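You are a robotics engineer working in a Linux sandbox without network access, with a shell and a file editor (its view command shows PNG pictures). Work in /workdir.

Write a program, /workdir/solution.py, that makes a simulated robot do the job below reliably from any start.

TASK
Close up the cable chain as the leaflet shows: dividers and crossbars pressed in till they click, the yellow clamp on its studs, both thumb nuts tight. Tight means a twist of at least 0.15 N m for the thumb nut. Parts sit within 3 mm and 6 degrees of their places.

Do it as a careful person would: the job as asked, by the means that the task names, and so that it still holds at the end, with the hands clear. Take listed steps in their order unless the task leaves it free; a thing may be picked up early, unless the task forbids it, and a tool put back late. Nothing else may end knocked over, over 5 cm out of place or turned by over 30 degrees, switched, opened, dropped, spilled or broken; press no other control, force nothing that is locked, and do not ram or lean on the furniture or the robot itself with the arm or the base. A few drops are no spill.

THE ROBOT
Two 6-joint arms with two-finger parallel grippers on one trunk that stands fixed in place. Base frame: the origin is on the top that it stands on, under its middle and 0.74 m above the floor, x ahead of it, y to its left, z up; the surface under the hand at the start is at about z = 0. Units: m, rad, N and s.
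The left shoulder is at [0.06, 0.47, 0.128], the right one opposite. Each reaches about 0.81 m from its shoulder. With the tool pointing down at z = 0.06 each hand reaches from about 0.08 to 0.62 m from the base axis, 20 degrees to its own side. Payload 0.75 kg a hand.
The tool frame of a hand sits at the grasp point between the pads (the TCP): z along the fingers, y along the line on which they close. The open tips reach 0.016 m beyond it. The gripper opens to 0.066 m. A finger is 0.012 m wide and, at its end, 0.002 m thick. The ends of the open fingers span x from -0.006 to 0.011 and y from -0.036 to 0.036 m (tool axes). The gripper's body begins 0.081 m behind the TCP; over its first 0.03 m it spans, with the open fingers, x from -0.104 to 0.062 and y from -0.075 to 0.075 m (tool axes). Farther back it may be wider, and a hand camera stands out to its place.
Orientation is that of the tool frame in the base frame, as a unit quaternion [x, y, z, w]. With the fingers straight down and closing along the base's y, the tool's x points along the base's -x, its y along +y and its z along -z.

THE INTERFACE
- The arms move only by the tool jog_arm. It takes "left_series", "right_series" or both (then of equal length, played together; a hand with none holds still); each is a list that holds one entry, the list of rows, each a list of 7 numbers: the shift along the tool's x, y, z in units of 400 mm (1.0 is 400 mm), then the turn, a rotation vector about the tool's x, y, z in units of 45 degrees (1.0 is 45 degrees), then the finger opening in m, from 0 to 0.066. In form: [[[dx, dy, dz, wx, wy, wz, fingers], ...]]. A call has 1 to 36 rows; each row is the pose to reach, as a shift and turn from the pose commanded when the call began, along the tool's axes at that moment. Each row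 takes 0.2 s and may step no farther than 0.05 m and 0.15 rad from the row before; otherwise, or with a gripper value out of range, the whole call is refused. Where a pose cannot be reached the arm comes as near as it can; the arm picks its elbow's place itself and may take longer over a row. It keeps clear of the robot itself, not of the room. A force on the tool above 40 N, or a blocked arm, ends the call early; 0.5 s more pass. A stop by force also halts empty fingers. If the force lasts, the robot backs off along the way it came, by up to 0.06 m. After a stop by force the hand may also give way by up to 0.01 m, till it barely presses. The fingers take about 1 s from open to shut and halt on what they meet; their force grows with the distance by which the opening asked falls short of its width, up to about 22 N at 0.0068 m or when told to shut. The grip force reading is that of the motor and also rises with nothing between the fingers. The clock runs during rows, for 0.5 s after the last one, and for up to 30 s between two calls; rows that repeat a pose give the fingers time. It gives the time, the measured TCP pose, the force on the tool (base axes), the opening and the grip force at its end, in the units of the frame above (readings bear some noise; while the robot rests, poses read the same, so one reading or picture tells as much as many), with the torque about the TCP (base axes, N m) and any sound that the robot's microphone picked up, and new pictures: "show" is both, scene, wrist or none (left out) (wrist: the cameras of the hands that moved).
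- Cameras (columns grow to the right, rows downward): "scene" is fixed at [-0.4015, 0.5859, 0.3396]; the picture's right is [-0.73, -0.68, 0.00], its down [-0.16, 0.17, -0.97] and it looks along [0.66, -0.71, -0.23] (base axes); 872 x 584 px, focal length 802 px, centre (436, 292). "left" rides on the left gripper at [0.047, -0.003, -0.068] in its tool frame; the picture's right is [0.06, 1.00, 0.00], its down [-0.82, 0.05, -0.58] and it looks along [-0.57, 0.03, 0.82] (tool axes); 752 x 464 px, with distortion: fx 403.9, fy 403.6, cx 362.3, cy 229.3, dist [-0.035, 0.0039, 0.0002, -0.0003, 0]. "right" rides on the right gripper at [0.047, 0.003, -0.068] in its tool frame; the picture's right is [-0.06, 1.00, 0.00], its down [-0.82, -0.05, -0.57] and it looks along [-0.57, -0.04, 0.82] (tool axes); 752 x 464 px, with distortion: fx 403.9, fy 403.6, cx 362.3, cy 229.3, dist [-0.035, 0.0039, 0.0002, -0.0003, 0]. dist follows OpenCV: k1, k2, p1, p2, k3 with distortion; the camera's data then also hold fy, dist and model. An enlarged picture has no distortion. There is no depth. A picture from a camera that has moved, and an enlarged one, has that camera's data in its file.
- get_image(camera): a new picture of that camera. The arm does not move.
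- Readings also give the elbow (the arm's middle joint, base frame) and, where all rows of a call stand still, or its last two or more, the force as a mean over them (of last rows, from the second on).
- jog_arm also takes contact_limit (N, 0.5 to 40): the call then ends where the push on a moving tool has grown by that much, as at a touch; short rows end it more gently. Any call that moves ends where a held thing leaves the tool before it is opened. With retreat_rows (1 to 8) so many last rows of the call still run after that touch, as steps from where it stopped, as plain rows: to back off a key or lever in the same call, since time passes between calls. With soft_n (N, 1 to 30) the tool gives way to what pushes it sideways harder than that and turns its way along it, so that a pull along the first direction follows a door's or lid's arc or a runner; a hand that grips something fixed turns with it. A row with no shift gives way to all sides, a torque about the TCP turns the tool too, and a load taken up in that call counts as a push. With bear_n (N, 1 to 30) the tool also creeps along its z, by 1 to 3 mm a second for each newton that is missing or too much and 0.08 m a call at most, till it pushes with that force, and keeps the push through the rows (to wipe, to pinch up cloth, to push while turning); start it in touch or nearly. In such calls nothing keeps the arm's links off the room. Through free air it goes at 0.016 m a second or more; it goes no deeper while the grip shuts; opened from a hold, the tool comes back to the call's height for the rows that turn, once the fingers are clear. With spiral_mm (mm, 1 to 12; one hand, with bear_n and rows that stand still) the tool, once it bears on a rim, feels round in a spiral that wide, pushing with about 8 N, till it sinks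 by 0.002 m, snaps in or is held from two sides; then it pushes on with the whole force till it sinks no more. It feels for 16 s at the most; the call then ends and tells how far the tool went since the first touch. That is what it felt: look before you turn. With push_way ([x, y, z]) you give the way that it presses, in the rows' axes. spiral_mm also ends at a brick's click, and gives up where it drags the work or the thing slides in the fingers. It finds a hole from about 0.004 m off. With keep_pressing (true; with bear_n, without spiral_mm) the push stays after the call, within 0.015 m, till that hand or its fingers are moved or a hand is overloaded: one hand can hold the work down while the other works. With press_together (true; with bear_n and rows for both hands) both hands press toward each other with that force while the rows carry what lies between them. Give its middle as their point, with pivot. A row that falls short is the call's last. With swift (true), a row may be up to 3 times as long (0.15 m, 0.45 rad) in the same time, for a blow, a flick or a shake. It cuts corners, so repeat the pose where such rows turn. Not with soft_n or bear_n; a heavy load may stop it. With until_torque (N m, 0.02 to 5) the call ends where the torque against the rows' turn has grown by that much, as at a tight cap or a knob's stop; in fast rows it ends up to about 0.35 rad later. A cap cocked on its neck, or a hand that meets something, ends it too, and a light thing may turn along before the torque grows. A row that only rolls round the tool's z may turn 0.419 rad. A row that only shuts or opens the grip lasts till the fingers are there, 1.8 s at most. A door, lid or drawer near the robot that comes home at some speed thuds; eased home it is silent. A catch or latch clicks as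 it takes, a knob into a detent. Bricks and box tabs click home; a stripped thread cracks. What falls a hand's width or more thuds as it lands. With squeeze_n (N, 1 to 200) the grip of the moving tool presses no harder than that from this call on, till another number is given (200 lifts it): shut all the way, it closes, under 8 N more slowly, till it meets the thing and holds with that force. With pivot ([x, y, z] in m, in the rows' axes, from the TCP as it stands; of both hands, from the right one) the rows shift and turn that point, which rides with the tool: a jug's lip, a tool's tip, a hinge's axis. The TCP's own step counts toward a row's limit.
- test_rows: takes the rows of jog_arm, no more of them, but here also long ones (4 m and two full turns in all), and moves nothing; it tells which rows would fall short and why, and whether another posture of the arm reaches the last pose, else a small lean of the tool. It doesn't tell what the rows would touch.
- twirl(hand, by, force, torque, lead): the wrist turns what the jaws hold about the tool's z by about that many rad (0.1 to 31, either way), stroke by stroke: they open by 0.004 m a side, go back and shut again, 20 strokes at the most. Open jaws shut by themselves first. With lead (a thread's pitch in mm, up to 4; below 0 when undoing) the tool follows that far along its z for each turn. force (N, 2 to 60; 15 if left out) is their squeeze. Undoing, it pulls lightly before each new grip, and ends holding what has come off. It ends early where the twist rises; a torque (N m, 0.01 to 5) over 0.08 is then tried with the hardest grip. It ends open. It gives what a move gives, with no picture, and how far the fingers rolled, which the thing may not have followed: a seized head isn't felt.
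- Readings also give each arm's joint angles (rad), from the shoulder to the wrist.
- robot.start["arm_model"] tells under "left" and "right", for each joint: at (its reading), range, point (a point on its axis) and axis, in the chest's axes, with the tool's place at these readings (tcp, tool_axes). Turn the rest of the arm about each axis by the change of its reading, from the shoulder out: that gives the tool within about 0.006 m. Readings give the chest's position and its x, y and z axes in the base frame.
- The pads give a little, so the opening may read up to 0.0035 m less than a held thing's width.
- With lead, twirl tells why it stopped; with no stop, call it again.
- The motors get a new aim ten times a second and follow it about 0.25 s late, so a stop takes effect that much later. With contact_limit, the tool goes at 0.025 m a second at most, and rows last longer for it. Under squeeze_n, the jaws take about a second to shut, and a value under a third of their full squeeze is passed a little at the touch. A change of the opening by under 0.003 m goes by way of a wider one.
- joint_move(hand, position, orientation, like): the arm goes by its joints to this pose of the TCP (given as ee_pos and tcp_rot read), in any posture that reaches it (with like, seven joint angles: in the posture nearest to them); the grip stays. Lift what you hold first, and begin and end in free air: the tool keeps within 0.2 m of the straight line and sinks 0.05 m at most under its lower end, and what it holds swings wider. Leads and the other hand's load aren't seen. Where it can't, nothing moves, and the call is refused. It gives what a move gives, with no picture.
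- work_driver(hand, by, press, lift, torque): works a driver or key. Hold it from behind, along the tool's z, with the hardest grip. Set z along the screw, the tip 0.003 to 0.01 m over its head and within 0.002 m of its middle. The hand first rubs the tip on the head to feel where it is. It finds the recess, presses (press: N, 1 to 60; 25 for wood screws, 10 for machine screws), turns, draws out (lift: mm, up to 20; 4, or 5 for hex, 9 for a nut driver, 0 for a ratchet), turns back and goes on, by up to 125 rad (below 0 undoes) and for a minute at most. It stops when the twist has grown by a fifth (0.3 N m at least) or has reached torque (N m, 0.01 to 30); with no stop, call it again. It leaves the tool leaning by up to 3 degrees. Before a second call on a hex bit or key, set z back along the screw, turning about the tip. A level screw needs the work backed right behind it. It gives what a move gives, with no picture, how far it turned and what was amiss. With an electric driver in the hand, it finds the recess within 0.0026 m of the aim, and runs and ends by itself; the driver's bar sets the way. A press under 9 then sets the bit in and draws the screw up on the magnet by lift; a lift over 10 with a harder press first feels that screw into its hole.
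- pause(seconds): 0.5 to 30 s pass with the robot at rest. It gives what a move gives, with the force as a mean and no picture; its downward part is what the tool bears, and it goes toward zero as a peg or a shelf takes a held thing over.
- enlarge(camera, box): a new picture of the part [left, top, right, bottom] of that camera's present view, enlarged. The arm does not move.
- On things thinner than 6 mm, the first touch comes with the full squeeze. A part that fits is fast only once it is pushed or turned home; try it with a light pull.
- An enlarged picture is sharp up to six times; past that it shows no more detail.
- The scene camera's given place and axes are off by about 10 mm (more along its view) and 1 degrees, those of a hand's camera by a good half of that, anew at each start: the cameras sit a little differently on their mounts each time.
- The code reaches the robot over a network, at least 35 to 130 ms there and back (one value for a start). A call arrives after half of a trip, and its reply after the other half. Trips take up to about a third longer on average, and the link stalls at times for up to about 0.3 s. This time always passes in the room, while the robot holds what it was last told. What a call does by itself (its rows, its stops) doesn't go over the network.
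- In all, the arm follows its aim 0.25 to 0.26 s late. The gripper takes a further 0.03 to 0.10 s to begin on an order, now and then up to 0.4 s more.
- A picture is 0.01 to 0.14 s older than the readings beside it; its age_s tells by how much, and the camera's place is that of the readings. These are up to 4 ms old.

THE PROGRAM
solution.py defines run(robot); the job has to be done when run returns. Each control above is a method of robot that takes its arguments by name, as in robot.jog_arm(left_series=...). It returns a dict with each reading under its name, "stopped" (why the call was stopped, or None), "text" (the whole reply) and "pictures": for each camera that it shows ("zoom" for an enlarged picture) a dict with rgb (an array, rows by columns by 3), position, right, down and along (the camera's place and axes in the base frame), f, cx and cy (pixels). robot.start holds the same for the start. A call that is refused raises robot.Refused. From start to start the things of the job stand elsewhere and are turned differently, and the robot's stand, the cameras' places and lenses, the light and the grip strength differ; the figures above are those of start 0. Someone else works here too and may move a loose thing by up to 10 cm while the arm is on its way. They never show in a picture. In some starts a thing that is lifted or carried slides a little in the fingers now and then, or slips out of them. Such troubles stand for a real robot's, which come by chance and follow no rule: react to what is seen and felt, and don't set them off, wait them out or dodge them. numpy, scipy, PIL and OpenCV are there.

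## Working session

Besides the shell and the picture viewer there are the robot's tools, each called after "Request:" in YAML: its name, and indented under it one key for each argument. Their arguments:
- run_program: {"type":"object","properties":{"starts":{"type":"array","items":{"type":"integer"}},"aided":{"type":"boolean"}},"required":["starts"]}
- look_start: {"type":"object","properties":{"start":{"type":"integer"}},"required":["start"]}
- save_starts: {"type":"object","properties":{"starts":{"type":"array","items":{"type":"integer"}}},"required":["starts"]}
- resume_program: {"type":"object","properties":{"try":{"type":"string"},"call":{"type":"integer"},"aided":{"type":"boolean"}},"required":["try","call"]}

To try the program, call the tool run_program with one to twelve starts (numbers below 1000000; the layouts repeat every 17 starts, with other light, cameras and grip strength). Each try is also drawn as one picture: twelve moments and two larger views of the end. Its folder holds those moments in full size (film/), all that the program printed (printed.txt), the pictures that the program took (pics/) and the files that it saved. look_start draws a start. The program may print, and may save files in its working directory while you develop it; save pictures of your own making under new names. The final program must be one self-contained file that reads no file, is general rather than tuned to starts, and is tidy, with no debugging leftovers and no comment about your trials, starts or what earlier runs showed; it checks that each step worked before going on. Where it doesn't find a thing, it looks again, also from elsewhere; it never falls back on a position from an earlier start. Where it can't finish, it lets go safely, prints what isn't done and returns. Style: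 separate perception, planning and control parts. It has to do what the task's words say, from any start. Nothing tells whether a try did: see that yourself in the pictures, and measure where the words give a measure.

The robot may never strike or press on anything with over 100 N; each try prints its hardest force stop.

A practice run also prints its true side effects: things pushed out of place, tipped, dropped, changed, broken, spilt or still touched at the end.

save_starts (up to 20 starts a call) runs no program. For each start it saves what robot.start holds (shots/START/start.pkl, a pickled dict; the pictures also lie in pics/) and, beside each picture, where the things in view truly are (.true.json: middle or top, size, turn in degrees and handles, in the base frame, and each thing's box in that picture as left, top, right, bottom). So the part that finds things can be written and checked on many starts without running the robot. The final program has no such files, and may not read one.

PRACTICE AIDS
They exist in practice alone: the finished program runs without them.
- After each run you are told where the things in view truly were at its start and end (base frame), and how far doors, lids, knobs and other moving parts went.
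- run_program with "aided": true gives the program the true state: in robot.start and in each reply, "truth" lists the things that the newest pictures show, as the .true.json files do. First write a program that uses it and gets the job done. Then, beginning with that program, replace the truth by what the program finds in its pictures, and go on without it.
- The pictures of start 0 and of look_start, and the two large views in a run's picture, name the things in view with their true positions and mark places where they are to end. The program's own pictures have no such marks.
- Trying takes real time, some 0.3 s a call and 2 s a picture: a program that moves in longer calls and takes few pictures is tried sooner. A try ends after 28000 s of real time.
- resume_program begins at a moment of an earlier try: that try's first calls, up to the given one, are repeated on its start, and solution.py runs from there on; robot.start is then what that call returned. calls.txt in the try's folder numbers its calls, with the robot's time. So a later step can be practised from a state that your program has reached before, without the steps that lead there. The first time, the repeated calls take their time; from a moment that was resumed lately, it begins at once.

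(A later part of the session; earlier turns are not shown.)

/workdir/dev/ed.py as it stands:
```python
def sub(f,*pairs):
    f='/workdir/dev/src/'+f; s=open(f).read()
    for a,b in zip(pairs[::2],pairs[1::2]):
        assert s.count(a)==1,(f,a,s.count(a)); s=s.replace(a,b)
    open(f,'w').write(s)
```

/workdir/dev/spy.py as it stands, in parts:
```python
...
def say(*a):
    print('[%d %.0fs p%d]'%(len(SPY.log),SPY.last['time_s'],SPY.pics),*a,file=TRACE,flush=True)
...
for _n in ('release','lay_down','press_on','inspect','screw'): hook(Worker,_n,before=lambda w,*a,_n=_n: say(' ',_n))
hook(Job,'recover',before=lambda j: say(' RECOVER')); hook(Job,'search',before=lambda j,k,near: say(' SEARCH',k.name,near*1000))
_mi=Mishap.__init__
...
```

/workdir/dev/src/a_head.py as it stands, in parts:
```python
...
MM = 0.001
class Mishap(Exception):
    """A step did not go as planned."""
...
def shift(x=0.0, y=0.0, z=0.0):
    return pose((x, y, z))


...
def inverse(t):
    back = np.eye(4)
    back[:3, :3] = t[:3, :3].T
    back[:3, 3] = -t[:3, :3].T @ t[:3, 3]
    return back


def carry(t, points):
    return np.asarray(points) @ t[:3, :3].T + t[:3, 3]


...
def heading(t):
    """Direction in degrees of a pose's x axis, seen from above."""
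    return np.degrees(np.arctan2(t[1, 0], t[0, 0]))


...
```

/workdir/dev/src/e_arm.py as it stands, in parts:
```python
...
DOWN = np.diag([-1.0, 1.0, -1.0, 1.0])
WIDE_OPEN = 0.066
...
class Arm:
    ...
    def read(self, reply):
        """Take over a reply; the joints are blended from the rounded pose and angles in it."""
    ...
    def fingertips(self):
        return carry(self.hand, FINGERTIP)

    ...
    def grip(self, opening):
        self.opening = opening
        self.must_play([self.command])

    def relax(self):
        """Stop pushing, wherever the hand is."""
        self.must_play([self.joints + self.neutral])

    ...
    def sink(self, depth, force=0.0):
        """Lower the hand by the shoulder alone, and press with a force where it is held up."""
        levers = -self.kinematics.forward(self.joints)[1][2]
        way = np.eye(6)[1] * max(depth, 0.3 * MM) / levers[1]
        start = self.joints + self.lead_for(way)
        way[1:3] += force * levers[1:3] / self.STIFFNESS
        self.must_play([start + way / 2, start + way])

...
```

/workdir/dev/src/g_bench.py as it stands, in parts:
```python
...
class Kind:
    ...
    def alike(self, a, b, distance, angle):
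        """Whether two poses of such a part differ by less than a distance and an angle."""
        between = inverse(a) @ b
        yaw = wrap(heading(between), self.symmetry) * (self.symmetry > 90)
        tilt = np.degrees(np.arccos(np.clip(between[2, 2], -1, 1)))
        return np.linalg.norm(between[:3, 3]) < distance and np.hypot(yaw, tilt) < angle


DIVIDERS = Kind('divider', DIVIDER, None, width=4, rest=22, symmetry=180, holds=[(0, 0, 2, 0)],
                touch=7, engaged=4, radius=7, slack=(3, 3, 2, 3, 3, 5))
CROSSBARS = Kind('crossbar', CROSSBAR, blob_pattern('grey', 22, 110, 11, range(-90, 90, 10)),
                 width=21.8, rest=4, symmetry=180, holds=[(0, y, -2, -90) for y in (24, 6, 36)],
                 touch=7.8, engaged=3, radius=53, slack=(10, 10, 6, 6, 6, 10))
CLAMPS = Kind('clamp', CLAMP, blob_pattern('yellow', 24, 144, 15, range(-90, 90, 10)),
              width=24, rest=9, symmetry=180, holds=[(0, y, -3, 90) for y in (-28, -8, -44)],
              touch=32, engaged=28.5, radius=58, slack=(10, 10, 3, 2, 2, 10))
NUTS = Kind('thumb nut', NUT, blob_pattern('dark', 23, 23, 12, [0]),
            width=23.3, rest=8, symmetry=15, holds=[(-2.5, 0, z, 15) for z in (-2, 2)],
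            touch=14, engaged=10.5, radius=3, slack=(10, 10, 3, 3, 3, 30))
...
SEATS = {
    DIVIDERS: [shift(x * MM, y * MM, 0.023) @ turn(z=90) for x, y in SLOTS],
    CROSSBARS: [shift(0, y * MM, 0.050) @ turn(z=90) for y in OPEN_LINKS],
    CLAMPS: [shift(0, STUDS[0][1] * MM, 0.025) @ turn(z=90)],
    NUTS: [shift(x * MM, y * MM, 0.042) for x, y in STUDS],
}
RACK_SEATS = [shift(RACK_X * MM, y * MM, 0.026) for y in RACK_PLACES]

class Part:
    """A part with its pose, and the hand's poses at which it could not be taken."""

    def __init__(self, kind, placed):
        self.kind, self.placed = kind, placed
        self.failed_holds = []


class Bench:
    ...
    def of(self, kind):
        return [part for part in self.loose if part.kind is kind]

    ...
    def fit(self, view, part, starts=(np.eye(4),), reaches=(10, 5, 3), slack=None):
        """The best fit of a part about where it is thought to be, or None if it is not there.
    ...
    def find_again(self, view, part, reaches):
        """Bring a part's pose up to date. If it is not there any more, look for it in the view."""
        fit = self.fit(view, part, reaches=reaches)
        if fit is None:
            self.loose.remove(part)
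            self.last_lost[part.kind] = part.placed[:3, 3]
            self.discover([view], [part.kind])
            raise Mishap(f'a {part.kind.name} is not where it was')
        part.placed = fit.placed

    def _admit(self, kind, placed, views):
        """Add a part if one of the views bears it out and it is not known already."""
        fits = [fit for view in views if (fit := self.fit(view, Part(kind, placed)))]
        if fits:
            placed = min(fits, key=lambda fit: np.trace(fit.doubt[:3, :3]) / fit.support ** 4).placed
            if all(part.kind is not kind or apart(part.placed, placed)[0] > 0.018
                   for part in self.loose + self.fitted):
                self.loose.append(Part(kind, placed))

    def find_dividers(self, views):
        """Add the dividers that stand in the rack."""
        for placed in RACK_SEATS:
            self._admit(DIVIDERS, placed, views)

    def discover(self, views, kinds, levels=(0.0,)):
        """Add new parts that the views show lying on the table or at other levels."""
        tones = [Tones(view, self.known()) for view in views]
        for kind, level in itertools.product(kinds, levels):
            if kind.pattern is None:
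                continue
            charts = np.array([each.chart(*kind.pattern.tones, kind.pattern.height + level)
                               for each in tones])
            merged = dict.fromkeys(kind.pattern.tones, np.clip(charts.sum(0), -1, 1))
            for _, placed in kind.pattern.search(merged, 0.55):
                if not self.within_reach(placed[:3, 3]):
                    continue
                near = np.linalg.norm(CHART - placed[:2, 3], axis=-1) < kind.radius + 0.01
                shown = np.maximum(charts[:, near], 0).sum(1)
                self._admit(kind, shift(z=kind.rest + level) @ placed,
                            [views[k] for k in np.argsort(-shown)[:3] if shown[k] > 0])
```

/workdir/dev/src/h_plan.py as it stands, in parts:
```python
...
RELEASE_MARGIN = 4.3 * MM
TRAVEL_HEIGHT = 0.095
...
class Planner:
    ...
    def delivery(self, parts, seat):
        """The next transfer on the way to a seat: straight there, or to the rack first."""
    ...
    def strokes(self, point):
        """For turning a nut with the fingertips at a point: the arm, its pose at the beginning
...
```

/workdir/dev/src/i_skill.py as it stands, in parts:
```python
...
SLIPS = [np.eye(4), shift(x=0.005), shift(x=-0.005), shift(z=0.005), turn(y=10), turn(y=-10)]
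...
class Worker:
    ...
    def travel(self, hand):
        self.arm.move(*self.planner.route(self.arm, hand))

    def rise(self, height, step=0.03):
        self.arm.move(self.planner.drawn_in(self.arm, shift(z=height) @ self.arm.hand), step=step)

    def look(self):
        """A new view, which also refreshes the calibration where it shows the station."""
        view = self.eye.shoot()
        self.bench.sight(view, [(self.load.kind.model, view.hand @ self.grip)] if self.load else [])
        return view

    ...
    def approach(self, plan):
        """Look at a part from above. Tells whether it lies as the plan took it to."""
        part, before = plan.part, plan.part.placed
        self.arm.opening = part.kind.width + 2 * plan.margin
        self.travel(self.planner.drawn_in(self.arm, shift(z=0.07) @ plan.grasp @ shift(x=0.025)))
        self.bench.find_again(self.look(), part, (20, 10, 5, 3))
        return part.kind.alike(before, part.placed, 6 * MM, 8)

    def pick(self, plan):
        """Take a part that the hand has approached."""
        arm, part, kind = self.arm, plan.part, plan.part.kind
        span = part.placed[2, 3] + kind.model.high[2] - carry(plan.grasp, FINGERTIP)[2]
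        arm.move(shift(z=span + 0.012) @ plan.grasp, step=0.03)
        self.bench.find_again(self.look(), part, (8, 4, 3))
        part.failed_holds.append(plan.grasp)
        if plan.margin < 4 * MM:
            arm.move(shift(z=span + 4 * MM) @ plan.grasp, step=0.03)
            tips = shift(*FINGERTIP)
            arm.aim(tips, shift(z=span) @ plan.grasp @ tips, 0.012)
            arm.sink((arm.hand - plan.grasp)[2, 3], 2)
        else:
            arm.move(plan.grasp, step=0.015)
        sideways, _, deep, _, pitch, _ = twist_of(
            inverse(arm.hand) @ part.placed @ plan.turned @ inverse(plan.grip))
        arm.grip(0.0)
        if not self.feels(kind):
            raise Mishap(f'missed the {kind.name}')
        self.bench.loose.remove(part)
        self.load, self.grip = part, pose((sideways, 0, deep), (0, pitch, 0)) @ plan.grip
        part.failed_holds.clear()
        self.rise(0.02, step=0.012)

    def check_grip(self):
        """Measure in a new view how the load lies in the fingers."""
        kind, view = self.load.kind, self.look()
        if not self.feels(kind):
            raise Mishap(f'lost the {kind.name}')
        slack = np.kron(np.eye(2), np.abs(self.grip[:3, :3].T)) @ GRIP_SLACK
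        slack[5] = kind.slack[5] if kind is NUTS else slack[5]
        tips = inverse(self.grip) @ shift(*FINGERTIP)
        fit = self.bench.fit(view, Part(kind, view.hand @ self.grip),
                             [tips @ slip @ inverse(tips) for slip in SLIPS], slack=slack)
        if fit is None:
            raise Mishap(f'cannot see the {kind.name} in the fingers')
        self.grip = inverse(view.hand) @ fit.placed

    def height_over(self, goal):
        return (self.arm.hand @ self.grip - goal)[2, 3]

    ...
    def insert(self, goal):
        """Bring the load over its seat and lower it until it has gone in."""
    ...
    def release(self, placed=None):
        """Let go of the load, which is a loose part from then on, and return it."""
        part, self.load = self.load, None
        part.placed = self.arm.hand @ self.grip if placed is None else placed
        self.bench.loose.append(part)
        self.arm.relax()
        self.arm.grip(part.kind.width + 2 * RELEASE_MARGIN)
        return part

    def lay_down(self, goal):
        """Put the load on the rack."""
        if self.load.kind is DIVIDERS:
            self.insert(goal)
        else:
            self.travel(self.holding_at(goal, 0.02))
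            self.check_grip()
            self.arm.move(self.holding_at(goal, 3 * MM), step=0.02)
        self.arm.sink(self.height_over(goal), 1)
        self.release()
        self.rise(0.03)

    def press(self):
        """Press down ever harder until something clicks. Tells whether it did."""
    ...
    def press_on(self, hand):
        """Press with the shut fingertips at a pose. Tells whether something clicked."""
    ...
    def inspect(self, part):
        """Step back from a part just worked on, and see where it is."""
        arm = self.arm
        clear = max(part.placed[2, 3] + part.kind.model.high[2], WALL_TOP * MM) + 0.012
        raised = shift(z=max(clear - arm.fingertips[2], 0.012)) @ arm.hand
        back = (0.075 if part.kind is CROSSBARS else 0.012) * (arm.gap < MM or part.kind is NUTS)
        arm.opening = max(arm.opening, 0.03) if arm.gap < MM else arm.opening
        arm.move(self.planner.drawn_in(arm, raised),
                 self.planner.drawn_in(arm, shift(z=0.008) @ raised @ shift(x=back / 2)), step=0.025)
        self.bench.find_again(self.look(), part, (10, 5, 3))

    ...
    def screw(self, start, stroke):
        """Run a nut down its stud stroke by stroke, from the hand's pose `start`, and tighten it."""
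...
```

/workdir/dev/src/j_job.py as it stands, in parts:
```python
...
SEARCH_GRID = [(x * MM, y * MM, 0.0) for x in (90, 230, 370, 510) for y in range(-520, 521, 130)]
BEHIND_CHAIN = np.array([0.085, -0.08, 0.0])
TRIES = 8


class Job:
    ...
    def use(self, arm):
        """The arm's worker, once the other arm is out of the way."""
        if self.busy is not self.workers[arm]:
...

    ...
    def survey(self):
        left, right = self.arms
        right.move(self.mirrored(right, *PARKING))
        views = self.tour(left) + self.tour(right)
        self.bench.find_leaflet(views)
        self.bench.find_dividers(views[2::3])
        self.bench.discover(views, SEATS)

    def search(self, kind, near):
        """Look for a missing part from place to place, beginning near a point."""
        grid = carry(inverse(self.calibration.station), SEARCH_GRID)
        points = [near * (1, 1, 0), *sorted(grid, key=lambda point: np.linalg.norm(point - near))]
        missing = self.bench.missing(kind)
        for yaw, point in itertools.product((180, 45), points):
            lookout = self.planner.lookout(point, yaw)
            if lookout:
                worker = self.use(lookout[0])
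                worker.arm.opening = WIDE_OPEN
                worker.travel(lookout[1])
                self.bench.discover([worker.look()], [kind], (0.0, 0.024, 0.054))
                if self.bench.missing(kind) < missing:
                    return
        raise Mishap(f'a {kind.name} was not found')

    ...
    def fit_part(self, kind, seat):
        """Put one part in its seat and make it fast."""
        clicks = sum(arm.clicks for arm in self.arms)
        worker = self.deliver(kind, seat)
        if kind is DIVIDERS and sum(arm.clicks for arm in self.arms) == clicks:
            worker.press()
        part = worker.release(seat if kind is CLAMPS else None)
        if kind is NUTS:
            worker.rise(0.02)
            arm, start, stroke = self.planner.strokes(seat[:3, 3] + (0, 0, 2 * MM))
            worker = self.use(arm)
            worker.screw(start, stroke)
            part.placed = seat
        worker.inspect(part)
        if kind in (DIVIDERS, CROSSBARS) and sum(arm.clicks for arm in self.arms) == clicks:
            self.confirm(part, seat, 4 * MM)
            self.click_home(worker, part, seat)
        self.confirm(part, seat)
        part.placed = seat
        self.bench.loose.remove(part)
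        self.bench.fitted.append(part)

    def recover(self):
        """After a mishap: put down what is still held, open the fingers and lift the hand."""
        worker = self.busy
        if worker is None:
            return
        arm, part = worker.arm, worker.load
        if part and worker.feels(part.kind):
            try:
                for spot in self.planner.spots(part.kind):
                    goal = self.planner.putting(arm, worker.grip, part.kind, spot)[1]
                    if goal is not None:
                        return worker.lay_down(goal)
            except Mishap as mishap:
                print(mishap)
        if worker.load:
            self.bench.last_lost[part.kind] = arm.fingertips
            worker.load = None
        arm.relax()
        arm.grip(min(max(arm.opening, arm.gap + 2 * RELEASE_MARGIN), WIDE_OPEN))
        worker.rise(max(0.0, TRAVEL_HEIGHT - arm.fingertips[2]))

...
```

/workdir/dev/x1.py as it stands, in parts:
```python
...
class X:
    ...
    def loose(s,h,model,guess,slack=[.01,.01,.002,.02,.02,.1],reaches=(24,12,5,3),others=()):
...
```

View /tmp/m.png

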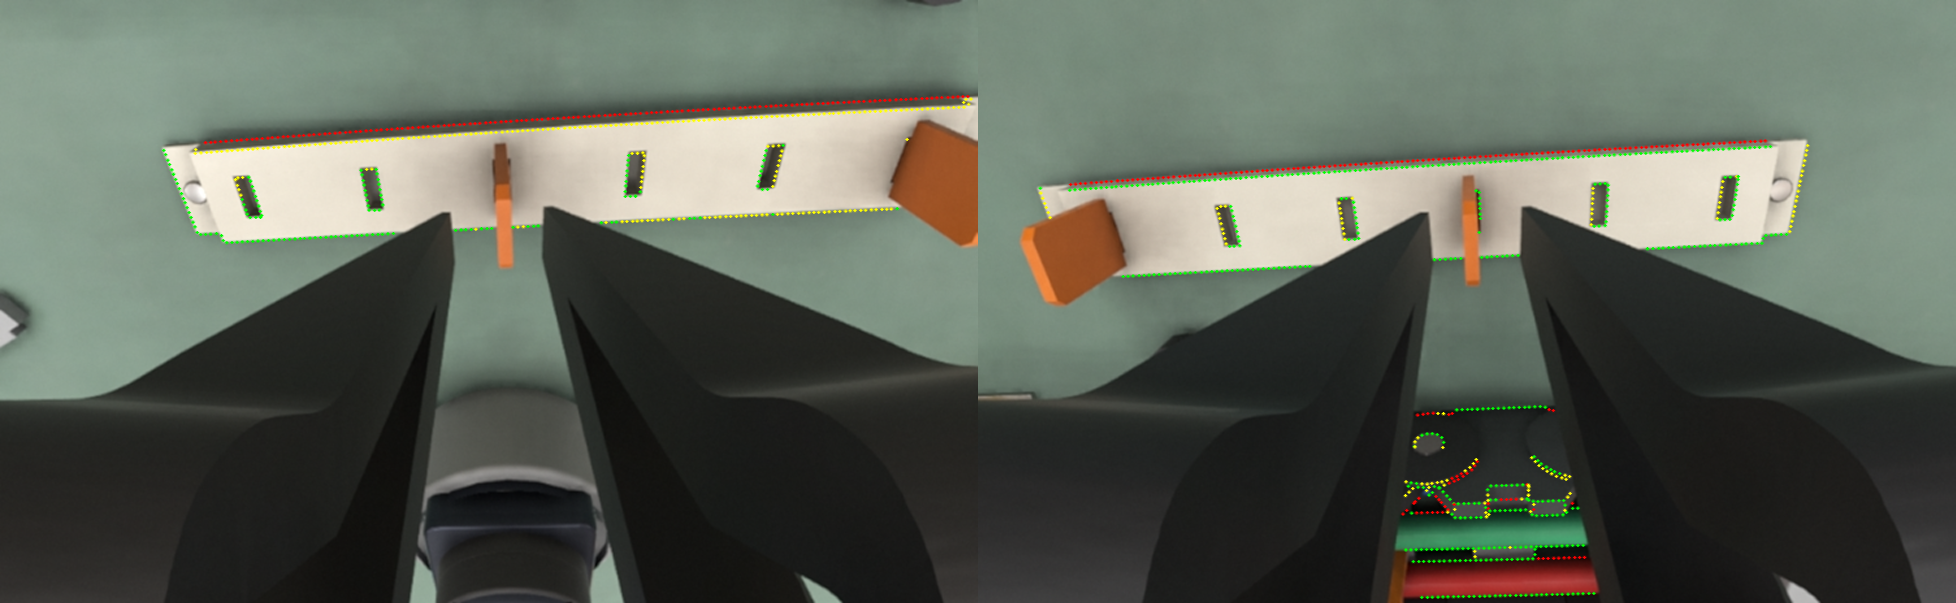

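```bash
cd /workdir/dev && python3 - <<'E'
from ed import sub
sub('g_bench.py',
"""        fit = self.fit(view, part, reaches=reaches)
        if fit is None:
""","""        fit = self.fit(view, part, STRAYS, reaches)
        if fit is None:
""",
"""

class Part:""","""STRAYS = [np.eye(4), shift(x=0.006), shift(x=-0.006), shift(y=0.006), shift(y=-0.006), shift(z=0.008)]


class Part:""",
"touch=7, engaged=4, radius=7, slack=(3, 3, 2, 3, 3, 5))","touch=7, engaged=4, radius=7, slack=(2, 3, 1.2, 3, 3, 5))",
"""        for placed in RACK_SEATS:
            self._admit(DIVIDERS, placed, views)
""","""        for placed in RACK_SEATS + SEATS[DIVIDERS] * (DIVIDERS in self.last_lost):
            if part := self._admit(DIVIDERS, placed, views):
                part.placed = placed if DIVIDERS.alike(part.placed, placed, 4 * MM, 8) else part.placed
""",
"""                self.loose.append(Part(kind, placed))
""","""                self.loose.append(Part(kind, placed))
                return self.loose[-1]
        return None
""",
"""            if kind.pattern is None:
                continue
""","""            if kind.pattern is None:
                self.find_dividers(views[-1::-3])
                continue
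""")
sub('i_skill.py',
"self.bench.find_again(self.look(), part, (8, 4, 3))","self.bench.find_again(self.look(), part, (14, 6, 3))",
"self.bench.find_again(self.look(), part, (20, 10, 5, 3))","self.bench.find_again(self.look(), part, (24, 12, 5, 3))",
"self.bench.find_again(self.look(), part, (10, 5, 3))","self.bench.find_again(self.look(), part, (16, 6, 3))",
"[tips @ slip @ inverse(tips) for slip in SLIPS], slack=slack)","[tips @ slip @ inverse(tips) for slip in SLIPS], (36, 18, 8, 3), slack)",
"""        self.arm.relax()
        self.arm.grip(part.kind.width + 2 * RELEASE_MARGIN)
""","""        self.arm.sink(0.0, 1)
        self.arm.grip(part.kind.width + 2 * RELEASE_MARGIN)
""",
"""        self.arm.sink(self.height_over(goal), 1)
        self.release()
""","""        self.arm.sink(self.height_over(goal))
        self.release()
""")
s=open('src/j_job.py').read()
a=s.index('    def search(self'); b=s.index('    def recover(self')
s=s[:a]+'''    def search(self, kind):
        """Look for a missing part from place to place, beginning where it was lost."""
        near = self.bench.last_lost.get(kind, BEHIND_CHAIN) * (1, 1, 0)
        grid = carry(inverse(self.calibration.station), SEARCH_GRID)
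        points = [near, *sorted(grid, key=lambda point: np.linalg.norm(point - near))][:SEARCH_STOPS]
        missing = self.bench.missing(kind)
        for yaw, point in itertools.product((180, 45), points):
            lookout = self.planner.lookout(point, yaw)
            if lookout:
                worker = self.use(lookout[0])
                worker.arm.opening = WIDE_OPEN
                worker.travel(lookout[1])
                self.bench.discover([worker.look()], [kind], (0.0, 0.024, 0.054))
                if self.bench.missing(kind) < missing:
                    return
        raise Mishap(f'a {kind.name} was not found')

    def fetch(self, plan_for, kind):
        """Take up a part as planned, planning anew as long as it is not where it was seen."""
        for _ in range(6):
            plan = plan_for()
            if plan is None:
                raise Mishap(f'no {kind.name} can be taken')
            worker = self.use(plan.arm)
            if worker.approach(plan):
                worker.pick(plan)
                return worker, plan
        raise Mishap(f'the {kind.name} keeps moving')

    def candidates(self, kind):
        """The loose parts to choose from: one that lies in the chain has to be taken first."""
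        parts = self.bench.of(kind)
        return [part for part in parts if abs(part.placed[0, 3]) < 0.06
                and -0.25 < part.placed[1, 3] < 0.2] or parts

    def deliver(self, kind, seat):
        """Bring a part to a seat, by way of the rack if need be. It is still held in the end."""
        while True:
            worker, plan = self.fetch(lambda: self.planner.delivery(self.candidates(kind), seat), kind)
            if plan.final:
                worker.insert(plan.goal)
                return worker
            worker.lay_down(plan.goal)

    def unclicked(self):
        """How many of the parts fitted have not been heard to click, or have come out since."""
        return (sum(part.kind in CLICKING for part in self.bench.fitted)
                - sum(arm.clicks for arm in self.arms))

    def click_home(self, worker, part, seat):
        """Press on a part that sits over its seat until it clicks."""
        for along in (0.0, 0.7, -0.7):
            point = carry(seat, (0, along * part.kind.radius * (part.kind is CROSSBARS), part.kind.model.high[2]))
            yaw = heading(worker.arm.hand @ DOWN)
            touching = self.planner.touching(point, (yaw, yaw + 180), self.arms, [part])
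            if touching:
                worker = self.use(touching[0])
                clicked = worker.press_on(touching[1])
                worker.inspect(part)
                self.confirm(part, seat)
                if clicked:
                    return
        raise Mishap(f'the {part.kind.name} does not click')

    @staticmethod
    def confirm(part, seat, distance=2.5 * MM):
        if not part.kind.alike(part.placed, seat, distance, 5):
            raise Mishap(f'the {part.kind.name} is not in its place')

    def fit_part(self, kind, seat):
        """Put one part in its seat and make it fast."""
        if self.bench.missing(kind) and (kind in self.bench.last_lost or not self.bench.of(kind)):
            self.search(kind)
        worker = self.deliver(kind, seat)
        clicks = sum(arm.clicks for arm in self.arms)
        if kind is DIVIDERS and self.unclicked() >= 0:
            worker.press()
        part = worker.release(seat if kind is CLAMPS or self.unclicked() < 0 else None)
        if kind is NUTS:
            worker.rise(0.02)
            arm, start, stroke = self.planner.strokes(seat[:3, 3] + (0, 0, 2 * MM))
            worker = self.use(arm)
            worker.screw(start, stroke)
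            part.placed = seat
        worker.inspect(part)
        if kind in CLICKING and self.unclicked() >= 0:
            self.confirm(part, seat, 4 * MM)
            self.click_home(worker, part, seat)
        self.confirm(part, seat)
        part.placed = seat
        self.bench.loose.remove(part)
        self.bench.fitted.append(part)

'''+s[b:]
s=s.replace("        clicks = sum(arm.clicks for arm in self.arms)\n","")
s=s.replace("TRIES = 8\n","SEARCH_STOPS = 40\nTRIES = 8\nCLICKING = (DIVIDERS, CROSSBARS)\n")
s=s.replace("        worker.rise(max(0.0, TRAVEL_HEIGHT - arm.fingertips[2]))","        if arm.fingertips[2] < TRAVEL_HEIGHT - 5 * MM:\n            worker.rise(TRAVEL_HEIGHT - arm.fingertips[2])")
s=s.replace("        self.bench.find_dividers(views[2::3])\n","")
s=s.replace("""        arm.relax()
        arm.grip(min(""","""        arm.command = arm.joints + arm.neutral
        arm.grip(min(""")
open('src/j_job.py','w').write(s)
s=open('spy.py').read()
s=s.replace("before=lambda j,k,near: say(' SEARCH',k.name,near*1000)","before=lambda j,k: say(' SEARCH',k.name,j.bench.last_lost.get(k,BEHIND_CHAIN)*1000)")
open('spy.py','w').write(s)
E
printf 'TRIES=3\nSEARCH_STOPS=3\n' > m1.py; python3 build.py spy.py m1.py
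```

```text
built 1992
```

Request:
run_program:
  starts: [137,138,141,142,145,147]

```text
start 137: the program ran to its end; ended at 309 s after 228 calls; force stops 0; side effects: none; picture: runs/033_start137/film.png
truly, at the start (base frame, m): hose clamp middle [0.099, -0.282, 0.009], turned -81.0 degrees; hose divider middle [0.205, 0.135, 0.026], turned 0.0 degrees; hose divider middle [0.205, 0.091, 0.026], turned 0.0 degrees; hose divider middle [0.205, 0.047, 0.026], turned 0.0 degrees; hose divider middle [0.205, 0.003, 0.026], turned 0.0 degrees; hose divider middle [0.205, -0.041, 0.026], turned 0.0 degrees; hose divider middle [0.205, -0.085, 0.026], turned 0.0 degrees; crossbar middle [0.139, 0.337, 0.004], turned 14.0 degrees; crossbar middle [0.248, 0.358, 0.012], turned 0.0 degrees; crossbar middle [0.3, 0.352, 0.012], turned 1.0 degrees; crossbar middle [0.467, 0.308, 0.004], turned -27.0 degrees; crossbar middle [0.392, 0.355, 0.012], turned -2.0 degrees; thumb nut middle [0.382, -0.298, 0.008], turned 81.0 degrees; thumb nut middle [0.27, -0.269, 0.008], turned -156.0 degrees; cable chain leaflet middle [0.558, -0.044, 0.133], turned -90.0 degrees
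truly, at the end (base frame, m): hose clamp middle [0.099, -0.282, 0.009], turned -81.0 degrees; hose divider middle [0.372, 0.115, 0.023], turned -90.0 degrees; hose divider middle [0.338, 0.115, 0.023], turned 90.0 degrees; hose divider middle [0.338, -0.125, 0.023], turned 90.0 degrees; hose divider middle [0.372, -0.005, 0.023], turned 90.0 degrees; hose divider middle [0.338, -0.005, 0.023], turned 90.0 degrees; hose divider middle [0.372, -0.125, 0.023], turned 90.0 degrees; crossbar middle [0.139, 0.337, 0.004], turned 14.0 degrees; crossbar middle [0.248, 0.358, 0.012], turned 0.0 degrees; crossbar middle [0.3, 0.352, 0.012], turned 1.0 degrees; crossbar middle [0.355, 0.115, 0.051], turned 90.0 degrees; crossbar middle [0.392, 0.355, 0.012], turned -2.0 degrees; thumb nut middle [0.382, -0.298, 0.008], turned 81.0 degrees; thumb nut middle [0.27, -0.269, 0.008], turned -156.0 degrees; cable chain leaflet middle [0.558, -0.044, 0.133], turned -90.0 degrees
CRASH LinAlgError('Singular matrix')
calls 228 pics 53 cpu 26

start 138: the program ran to its end; ended at 371 s after 269 calls; force stops 0; side effects: none; picture: runs/033_start138/film.png
truly, at the start (base frame, m): hose clamp middle [0.102, -0.281, 0.009], turned -128.0 degrees; hose divider middle [0.155, 0.085, 0.026], turned 0.0 degrees; hose divider middle [0.155, 0.041, 0.026], turned 0.0 degrees; hose divider middle [0.155, -0.003, 0.026], turned 0.0 degrees; hose divider middle [0.155, -0.047, 0.026], turned 0.0 degrees; hose divider middle [0.155, -0.091, 0.026], turned 0.0 degrees; hose divider middle [0.155, -0.135, 0.026], turned 0.0 degrees; crossbar middle [0.085, 0.262, 0.004], turned 25.0 degrees; crossbar middle [0.198, 0.308, 0.012], turned 0.0 degrees; crossbar middle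 [0.25, 0.302, 0.012], turned 1.0 degrees; crossbar middle [0.302, 0.308, 0.012], turned -1.0 degrees; crossbar middle [0.424, 0.336, 0.004], turned 1.0 degrees; thumb nut middle [0.308, -0.37, 0.008], turned -35.0 degrees; thumb nut middle [0.213, -0.124, 0.008], turned -129.0 degrees; cable chain leaflet middle [0.526, -0.025, 0.133], turned -88.0 degrees
truly, at the end (base frame, m): hose clamp middle [0.102, -0.281, 0.009], turned -128.0 degrees; hose divider middle [0.322, 0.065, 0.023], turned -90.0 degrees; hose divider middle [0.288, -0.175, 0.023], turned -91.0 degrees; hose divider middle [0.322, -0.055, 0.023], turned 92.0 degrees; hose divider middle [0.288, -0.055, 0.023], turned -90.0 degrees; hose divider middle [0.322, -0.175, 0.023], turned -90.0 degrees; crossbar middle [0.305, -0.055, 0.05], turned 90.0 degrees; crossbar middle [0.305, -0.115, 0.051], turned 90.0 degrees; crossbar middle [0.305, 0.065, 0.05], turned 90.0 degrees; crossbar middle [0.305, 0.005, 0.05], turned -90.0 degrees; crossbar middle [0.424, 0.336, 0.004], turned 1.0 degrees; thumb nut middle [0.308, -0.37, 0.008], turned -35.0 degrees; thumb nut middle [0.213, -0.124, 0.008], turned -129.0 degrees; cable chain leaflet middle [0.526, -0.025, 0.133], turned -88.0 degrees
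CRASH LinAlgError('Singular matrix')
calls 269 pics 67 cpu 35

start 141: the program ran to its end; ended at 756 s after 393 calls; force stops 0; side effects: none; picture: runs/033_start141/film.png
truly, at the start (base frame, m): hose clamp middle [0.232, -0.249, 0.009], turned 117.0 degrees; hose divider middle [0.255, 0.085, 0.026], turned 0.0 degrees; hose divider middle [0.255, 0.041, 0.026], turned 0.0 degrees; hose divider middle [0.255, -0.003, 0.026], turned 0.0 degrees; hose divider middle [0.255, -0.047, 0.026], turned 0.0 degrees; hose divider middle [0.255, -0.091, 0.026], turned 0.0 degrees; hose divider middle [0.255, -0.135, 0.026], turned 0.0 degrees; crossbar middle [0.217, 0.213, 0.004], turned 27.0 degrees; crossbar middle [0.303, 0.302, 0.012], turned 0.0 degrees; crossbar middle [0.35, 0.302, 0.012], turned 1.0 degrees; crossbar middle [0.404, 0.306, 0.012], turned 3.0 degrees; crossbar middle [0.484, 0.241, 0.009], turned 1.0 degrees; thumb nut middle [0.116, 0.025, 0.008], turned 146.0 degrees; thumb nut middle [0.097, -0.238, 0.008], turned -167.0 degrees; cable chain leaflet middle [0.614, -0.098, 0.133], turned -96.0 degrees
truly, at the end (base frame, m): hose clamp middle [0.232, -0.249, 0.009], turned 117.0 degrees; hose divider middle [0.422, 0.065, 0.023], turned -90.0 degrees; hose divider middle [0.388, 0.065, 0.023], turned 90.0 degrees; hose divider middle [0.388, -0.175, 0.023], turned 90.0 degrees; hose divider middle [0.422, -0.055, 0.023], turned 90.0 degrees; hose divider middle [0.388, -0.055, 0.023], turned 89.0 degrees; hose divider middle [0.422, -0.175, 0.023], turned 90.0 degrees; crossbar middle [0.217, 0.213, 0.004], turned 27.0 degrees; crossbar middle [0.303, 0.302, 0.012], turned 0.0 degrees; crossbar middle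 [0.35, 0.302, 0.012], turned 1.0 degrees; crossbar middle [0.404, 0.306, 0.012], turned 3.0 degrees; crossbar middle [0.484, 0.241, 0.009], turned 1.0 degrees; thumb nut middle [0.116, 0.025, 0.008], turned 146.0 degrees; thumb nut middle [0.097, -0.238, 0.008], turned -167.0 degrees
a crossbar was not found
a crossbar was not found
a crossbar was not found
a crossbar was not found
a crossbar was not found
a crossbar was not found
a crossbar was not found
a crossbar was not found
a crossbar was not found
a crossbar was not found
a crossbar was not found
a crossbar was not found
a crossbar was not found
a crossbar was not found
a crossbar was not found
Not fitted: 5 crossbar(s), 1 clamp(s), 2 thumb nut(s).
calls 393 pics 133 cpu 103

start 142: the program ran to its end; ended at 1031 s after 713 calls; force stops 0; side effects: none; picture: runs/033_start142/film.png
truly, at the start (base frame, m): hose clamp middle [0.238, -0.248, 0.009], turned 5.0 degrees; hose divider middle [0.255, 0.135, 0.026], turned 0.0 degrees; hose divider middle [0.255, 0.091, 0.026], turned 0.0 degrees; hose divider middle [0.255, 0.047, 0.026], turned 0.0 degrees; hose divider middle [0.255, 0.003, 0.026], turned 0.0 degrees; hose divider middle [0.255, -0.041, 0.026], turned 0.0 degrees; hose divider middle [0.255, -0.085, 0.026], turned 0.0 degrees; crossbar middle [0.166, 0.341, 0.004], turned 33.0 degrees; crossbar middle [0.289, 0.357, 0.012], turned 3.0 degrees; crossbar middle [0.35, 0.352, 0.012], turned 1.0 degrees; crossbar middle [0.402, 0.354, 0.012], turned -2.0 degrees; crossbar middle [0.53, 0.323, 0.004], turned -17.0 degrees; thumb nut middle [0.296, 0.063, 0.008], turned -90.0 degrees; thumb nut middle [0.314, -0.127, 0.008], turned 20.0 degrees; cable chain leaflet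 middle [0.598, 0.024, 0.133], turned -84.0 degrees
truly, at the end (base frame, m): hose clamp middle [0.405, -0.19, 0.025], turned 90.0 degrees; hose divider middle [0.422, 0.115, 0.023], turned -90.0 degrees; hose divider middle [0.388, 0.115, 0.023], turned 91.0 degrees; hose divider middle [0.388, -0.125, 0.023], turned 90.0 degrees; hose divider middle [0.422, -0.005, 0.023], turned 90.0 degrees; hose divider middle [0.388, -0.005, 0.023], turned 90.0 degrees; hose divider middle [0.422, -0.125, 0.023], turned 89.0 degrees; crossbar middle [0.405, -0.065, 0.05], turned -90.0 degrees; crossbar middle [0.405, -0.005, 0.05], turned 90.0 degrees; crossbar middle [0.405, 0.055, 0.05], turned 90.0 degrees; crossbar middle [0.405, 0.115, 0.05], turned 90.0 degrees; crossbar middle [0.405, -0.125, 0.05], turned 90.0 degrees; thumb nut middle [0.463, -0.19, 0.042], turned -174.0 degrees; thumb nut middle [0.347, -0.19, 0.042], turned -84.0 degrees
left arm fell short of its goal
missed the crossbar
a clamp is not where it was
The cable chain is closed up.
calls 713 pics 99 cpu 52

start 145: the program ran to its end; ended at 308 s after 203 calls; force stops 0; side effects: none; picture: runs/033_start145/film.png
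truly, at the start (base frame, m): hose clamp middle [0.23, -0.188, 0.009], turned -16.0 degrees; hose divider middle [0.255, 0.185, 0.026], turned 0.0 degrees; hose divider middle [0.255, 0.141, 0.026], turned 0.0 degrees; hose divider middle [0.255, 0.097, 0.026], turned 0.0 degrees; hose divider middle [0.255, 0.053, 0.026], turned 0.0 degrees; hose divider middle [0.255, 0.009, 0.026], turned 0.0 degrees; hose divider middle [0.255, -0.035, 0.026], turned 0.0 degrees; crossbar middle [0.15, 0.305, 0.004], turned 15.0 degrees; crossbar middle [0.35, 0.402, 0.012], turned 1.0 degrees; crossbar middle [0.39, 0.402, 0.012], turned 1.0 degrees; crossbar middle [0.513, 0.359, 0.004], turned -13.0 degrees; thumb nut middle [0.397, -0.23, 0.008], turned -55.0 degrees; thumb nut middle [0.403, -0.348, 0.008], turned 15.0 degrees; cable chain leaflet middle [0.605, -0.028, 0.133], turned -84.0 degrees
truly, at the end (base frame, m): hose clamp middle [0.23, -0.188, 0.009], turned -16.0 degrees; hose divider middle [0.422, 0.165, 0.023], turned -90.0 degrees; hose divider middle [0.388, 0.165, 0.023], turned -90.0 degrees; hose divider middle [0.388, -0.075, 0.023], turned 90.0 degrees; hose divider middle [0.422, 0.045, 0.023], turned -89.0 degrees; hose divider middle [0.388, 0.045, 0.023], turned -90.0 degrees; hose divider middle [0.422, -0.075, 0.023], turned 91.0 degrees; crossbar middle [0.15, 0.305, 0.004], turned 15.0 degrees; crossbar middle [0.405, 0.105, 0.051], turned -90.0 degrees; crossbar middle [0.35, 0.402, 0.012], turned 1.0 degrees; crossbar middle [0.39, 0.402, 0.012], turned 1.0 degrees; crossbar middle [0.405, 0.165, 0.05], turned 90.0 degrees; thumb nut middle [0.397, -0.23, 0.008], turned -55.0 degrees; thumb nut middle [0.403, -0.348, 0.008], turned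 15.0 degrees; cable chain leaflet middle [0.605, -0.028, 0.133], turned -84.0 degrees
CRASH LinAlgError('Singular matrix')
calls 203 pics 53 cpu 26

start 147: the program ran to its end; ended at 272 s after 176 calls; force stops 0; side effects: none; picture: runs/033_start147/film.png
truly, at the start (base frame, m): hose clamp middle [0.483, -0.406, 0.009], turned 159.0 degrees; hose divider middle [0.255, 0.085, 0.026], turned 0.0 degrees; hose divider middle [0.255, 0.041, 0.026], turned 0.0 degrees; hose divider middle [0.255, -0.003, 0.026], turned 0.0 degrees; crossbar middle [0.152, 0.291, 0.004], turned -37.0 degrees; crossbar middle [0.298, 0.308, 0.012], turned 0.0 degrees; crossbar middle [0.36, 0.308, 0.012], turned 1.0 degrees; crossbar middle [0.402, 0.308, 0.012], turned -1.0 degrees; crossbar middle [0.55, 0.314, 0.004], turned 7.0 degrees; thumb nut middle [0.331, -0.325, 0.008], turned -158.0 degrees; thumb nut middle [0.33, -0.406, 0.008], turned 131.0 degrees; cable chain leaflet middle [0.635, -0.051, 0.133], turned -88.0 degrees
truly, at the end (base frame, m): hose clamp middle [0.483, -0.406, 0.009], turned 159.0 degrees; hose divider middle [0.422, 0.065, 0.023], turned -90.0 degrees; hose divider middle [0.388, 0.065, 0.023], turned -90.0 degrees; hose divider middle [0.388, -0.175, 0.023], turned 90.0 degrees; hose divider middle [0.422, -0.055, 0.023], turned 90.0 degrees; hose divider middle [0.388, -0.055, 0.023], turned -90.0 degrees; hose divider middle [0.422, -0.175, 0.023], turned 89.0 degrees; crossbar middle [0.152, 0.291, 0.004], turned -37.0 degrees; crossbar middle [0.298, 0.308, 0.012], turned 0.0 degrees; crossbar middle [0.36, 0.308, 0.012], turned 1.0 degrees; crossbar middle [0.405, 0.065, 0.051], turned 90.0 degrees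; crossbar middle [0.55, 0.314, 0.004], turned 7.0 degrees; thumb nut middle [0.331, -0.325, 0.008], turned -158.0 degrees; thumb nut middle [0.33, -0.406, 0.008], turned 131.0 degrees; cable chain leaflet middle [0.635, -0.051, 0.133], turned -88.0 degrees
CRASH LinAlgError('Singular matrix')
calls 176 pics 48 cpu 25
```

```bash
cd /workdir/runs; grep -h -B3 "LinAlg" 033_start137/trace.txt | cut -c1-150 | head; grep -n "=====\|MISHAP\|SEARCH\|pop\|stopped\|survey" 033_start14[12]/trace.txt | cut -c1-170 | sed 's/033_start//; s/trace.txt://' | head -60
```

```text
    r = gufunc(a, b, signature=signature)
    raise LinAlgError("Singular matrix")
numpy.linalg.LinAlgError: Singular matrix
141/9:[27 62s p12] survey [407.2 -23.6  -0.5  -0.1  -0.1  -0. ] [0, 5, 0, 1] leaflet [112.5 -87.5   0.    0.    0.   -6. ] 
141/12:[27 62s p12] ===== divider [17. 90. 23.]
141/33:[46 94s p17] ===== divider [-17.  90.  23.]
141/55:[66 121s p22] ===== divider [ 17. -30.  23.]
141/75:[85 148s p27] ===== divider [-17. -30.  23.]
141/96:[112 182s p32] ===== divider [  17. -150.   23.]
141/122:[146 223s p38] ===== divider [ -17. -150.   23.]
141/144:[167 251s p43] ===== crossbar [ 0. 90. 50.]
141/145:[167 251s p43]  SEARCH crossbar [ 85. -80.   0.]
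141/152:[181 282s p49]  MISHAP a crossbar was not found
141/154:[182 283s p49] ===== crossbar [ 0. 90. 50.]
141/155:[182 283s p49]  SEARCH crossbar [ 85. -80.   0.]
141/162:[196 316s p55]  MISHAP a crossbar was not found
141/164:[197 317s p55] ===== crossbar [ 0. 90. 50.]
141/165:[197 317s p55]  SEARCH crossbar [ 85. -80.   0.]
141/172:[211 349s p61]  MISHAP a crossbar was not found
141/174:[212 350s p61] ===== crossbar [ 0. 30. 50.]
141/175:[212 350s p61]  SEARCH crossbar [ 85. -80.   0.]
141/182:[226 383s p67]  MISHAP a crossbar was not found
141/184:[227 384s p67] ===== crossbar [ 0. 30. 50.]
141/185:[227 384s p67]  SEARCH crossbar [ 85. -80.   0.]
141/192:[241 416s p73]  MISHAP a crossbar was not found
141/194:[242 418s p73] ===== crossbar [ 0. 30. 50.]
141/195:[242 418s p73]  SEARCH crossbar [ 85. -80.   0.]
141/202:[256 450s p79]  MISHAP a crossbar was not found
141/204:[257 451s p79] ===== crossbar [  0. -30.  50.]
141/205:[257 451s p79]  SEARCH crossbar [ 85. -80.   0.]
141/212:[271 484s p85]  MISHAP a crossbar was not found
141/214:[272 485s p85] ===== crossbar [  0. -30.  50.]
141/215:[272 485s p85]  SEARCH crossbar [ 85. -80.   0.]
141/222:[286 517s p91]  MISHAP a crossbar was not found
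141/224:[287 519s p91] ===== crossbar [  0. -30.  50.]
141/225:[287 519s p91]  SEARCH crossbar [ 85. -80.   0.]
141/232:[301 551s p97]  MISHAP a crossbar was not found
141/234:[302 552s p97] ===== crossbar [  0. -90.  50.]
141/235:[302 552s p97]  SEARCH crossbar [ 85. -80.   0.]
141/242:[316 584s p103]  MISHAP a crossbar was not found
141/244:[317 586s p103] ===== crossbar [  0. -90.  50.]
141/245:[317 586s p103]  SEARCH crossbar [ 85. -80.   0.]
141/252:[331 618s p109]  MISHAP a crossbar was not found
141/254:[332 619s p109] ===== crossbar [  0. -90.  50.]
141/255:[332 619s p109]  SEARCH crossbar [ 85. -80.   0.]
141/262:[346 651s p115]  MISHAP a crossbar was not found
141/264:[347 653s p115] ===== crossbar [   0. -150.   50.]
141/265:[347 653s p115]  SEARCH crossbar [ 85. -80.   0.]
141/272:[361 685s p121]  MISHAP a crossbar was not found
141/274:[362 686s p121] ===== crossbar [   0. -150.   50.]
141/275:[362 686s p121]  SEARCH crossbar [ 85. -80.   0.]
141/282:[376 718s p127]  MISHAP a crossbar was not found
141/284:[377 719s p127] ===== crossbar [   0. -150.   50.]
141/285:[377 719s p127]  SEARCH crossbar [ 85. -80.   0.]
141/292:[391 751s p133]  MISHAP a crossbar was not found
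142/10:[27 62s p12] survey [408.1  24.4  -0.3   0.   -0.2  -0. ] [0, 0, 0, 0] leaflet [100.  -12.5   0.    0.    0.    6. ] 
142/19:[27 62s p12] ===== divider [17. 90. 23.]
142/40:[47 95s p17] ===== divider [-17.  90.  23.]
142/61:[70 124s p22] ===== divider [ 17. -30.  23.]
142/81:[90 153s p27] ===== divider [-17. -30.  23.]
142/102:[111 182s p32] ===== divider [  17. -150.   23.]
142/123:[138 219s p37] ===== divider [ -17. -150.   23.]
142/144:[160 248s p42] ===== crossbar [ 0. 90. 50.]
```

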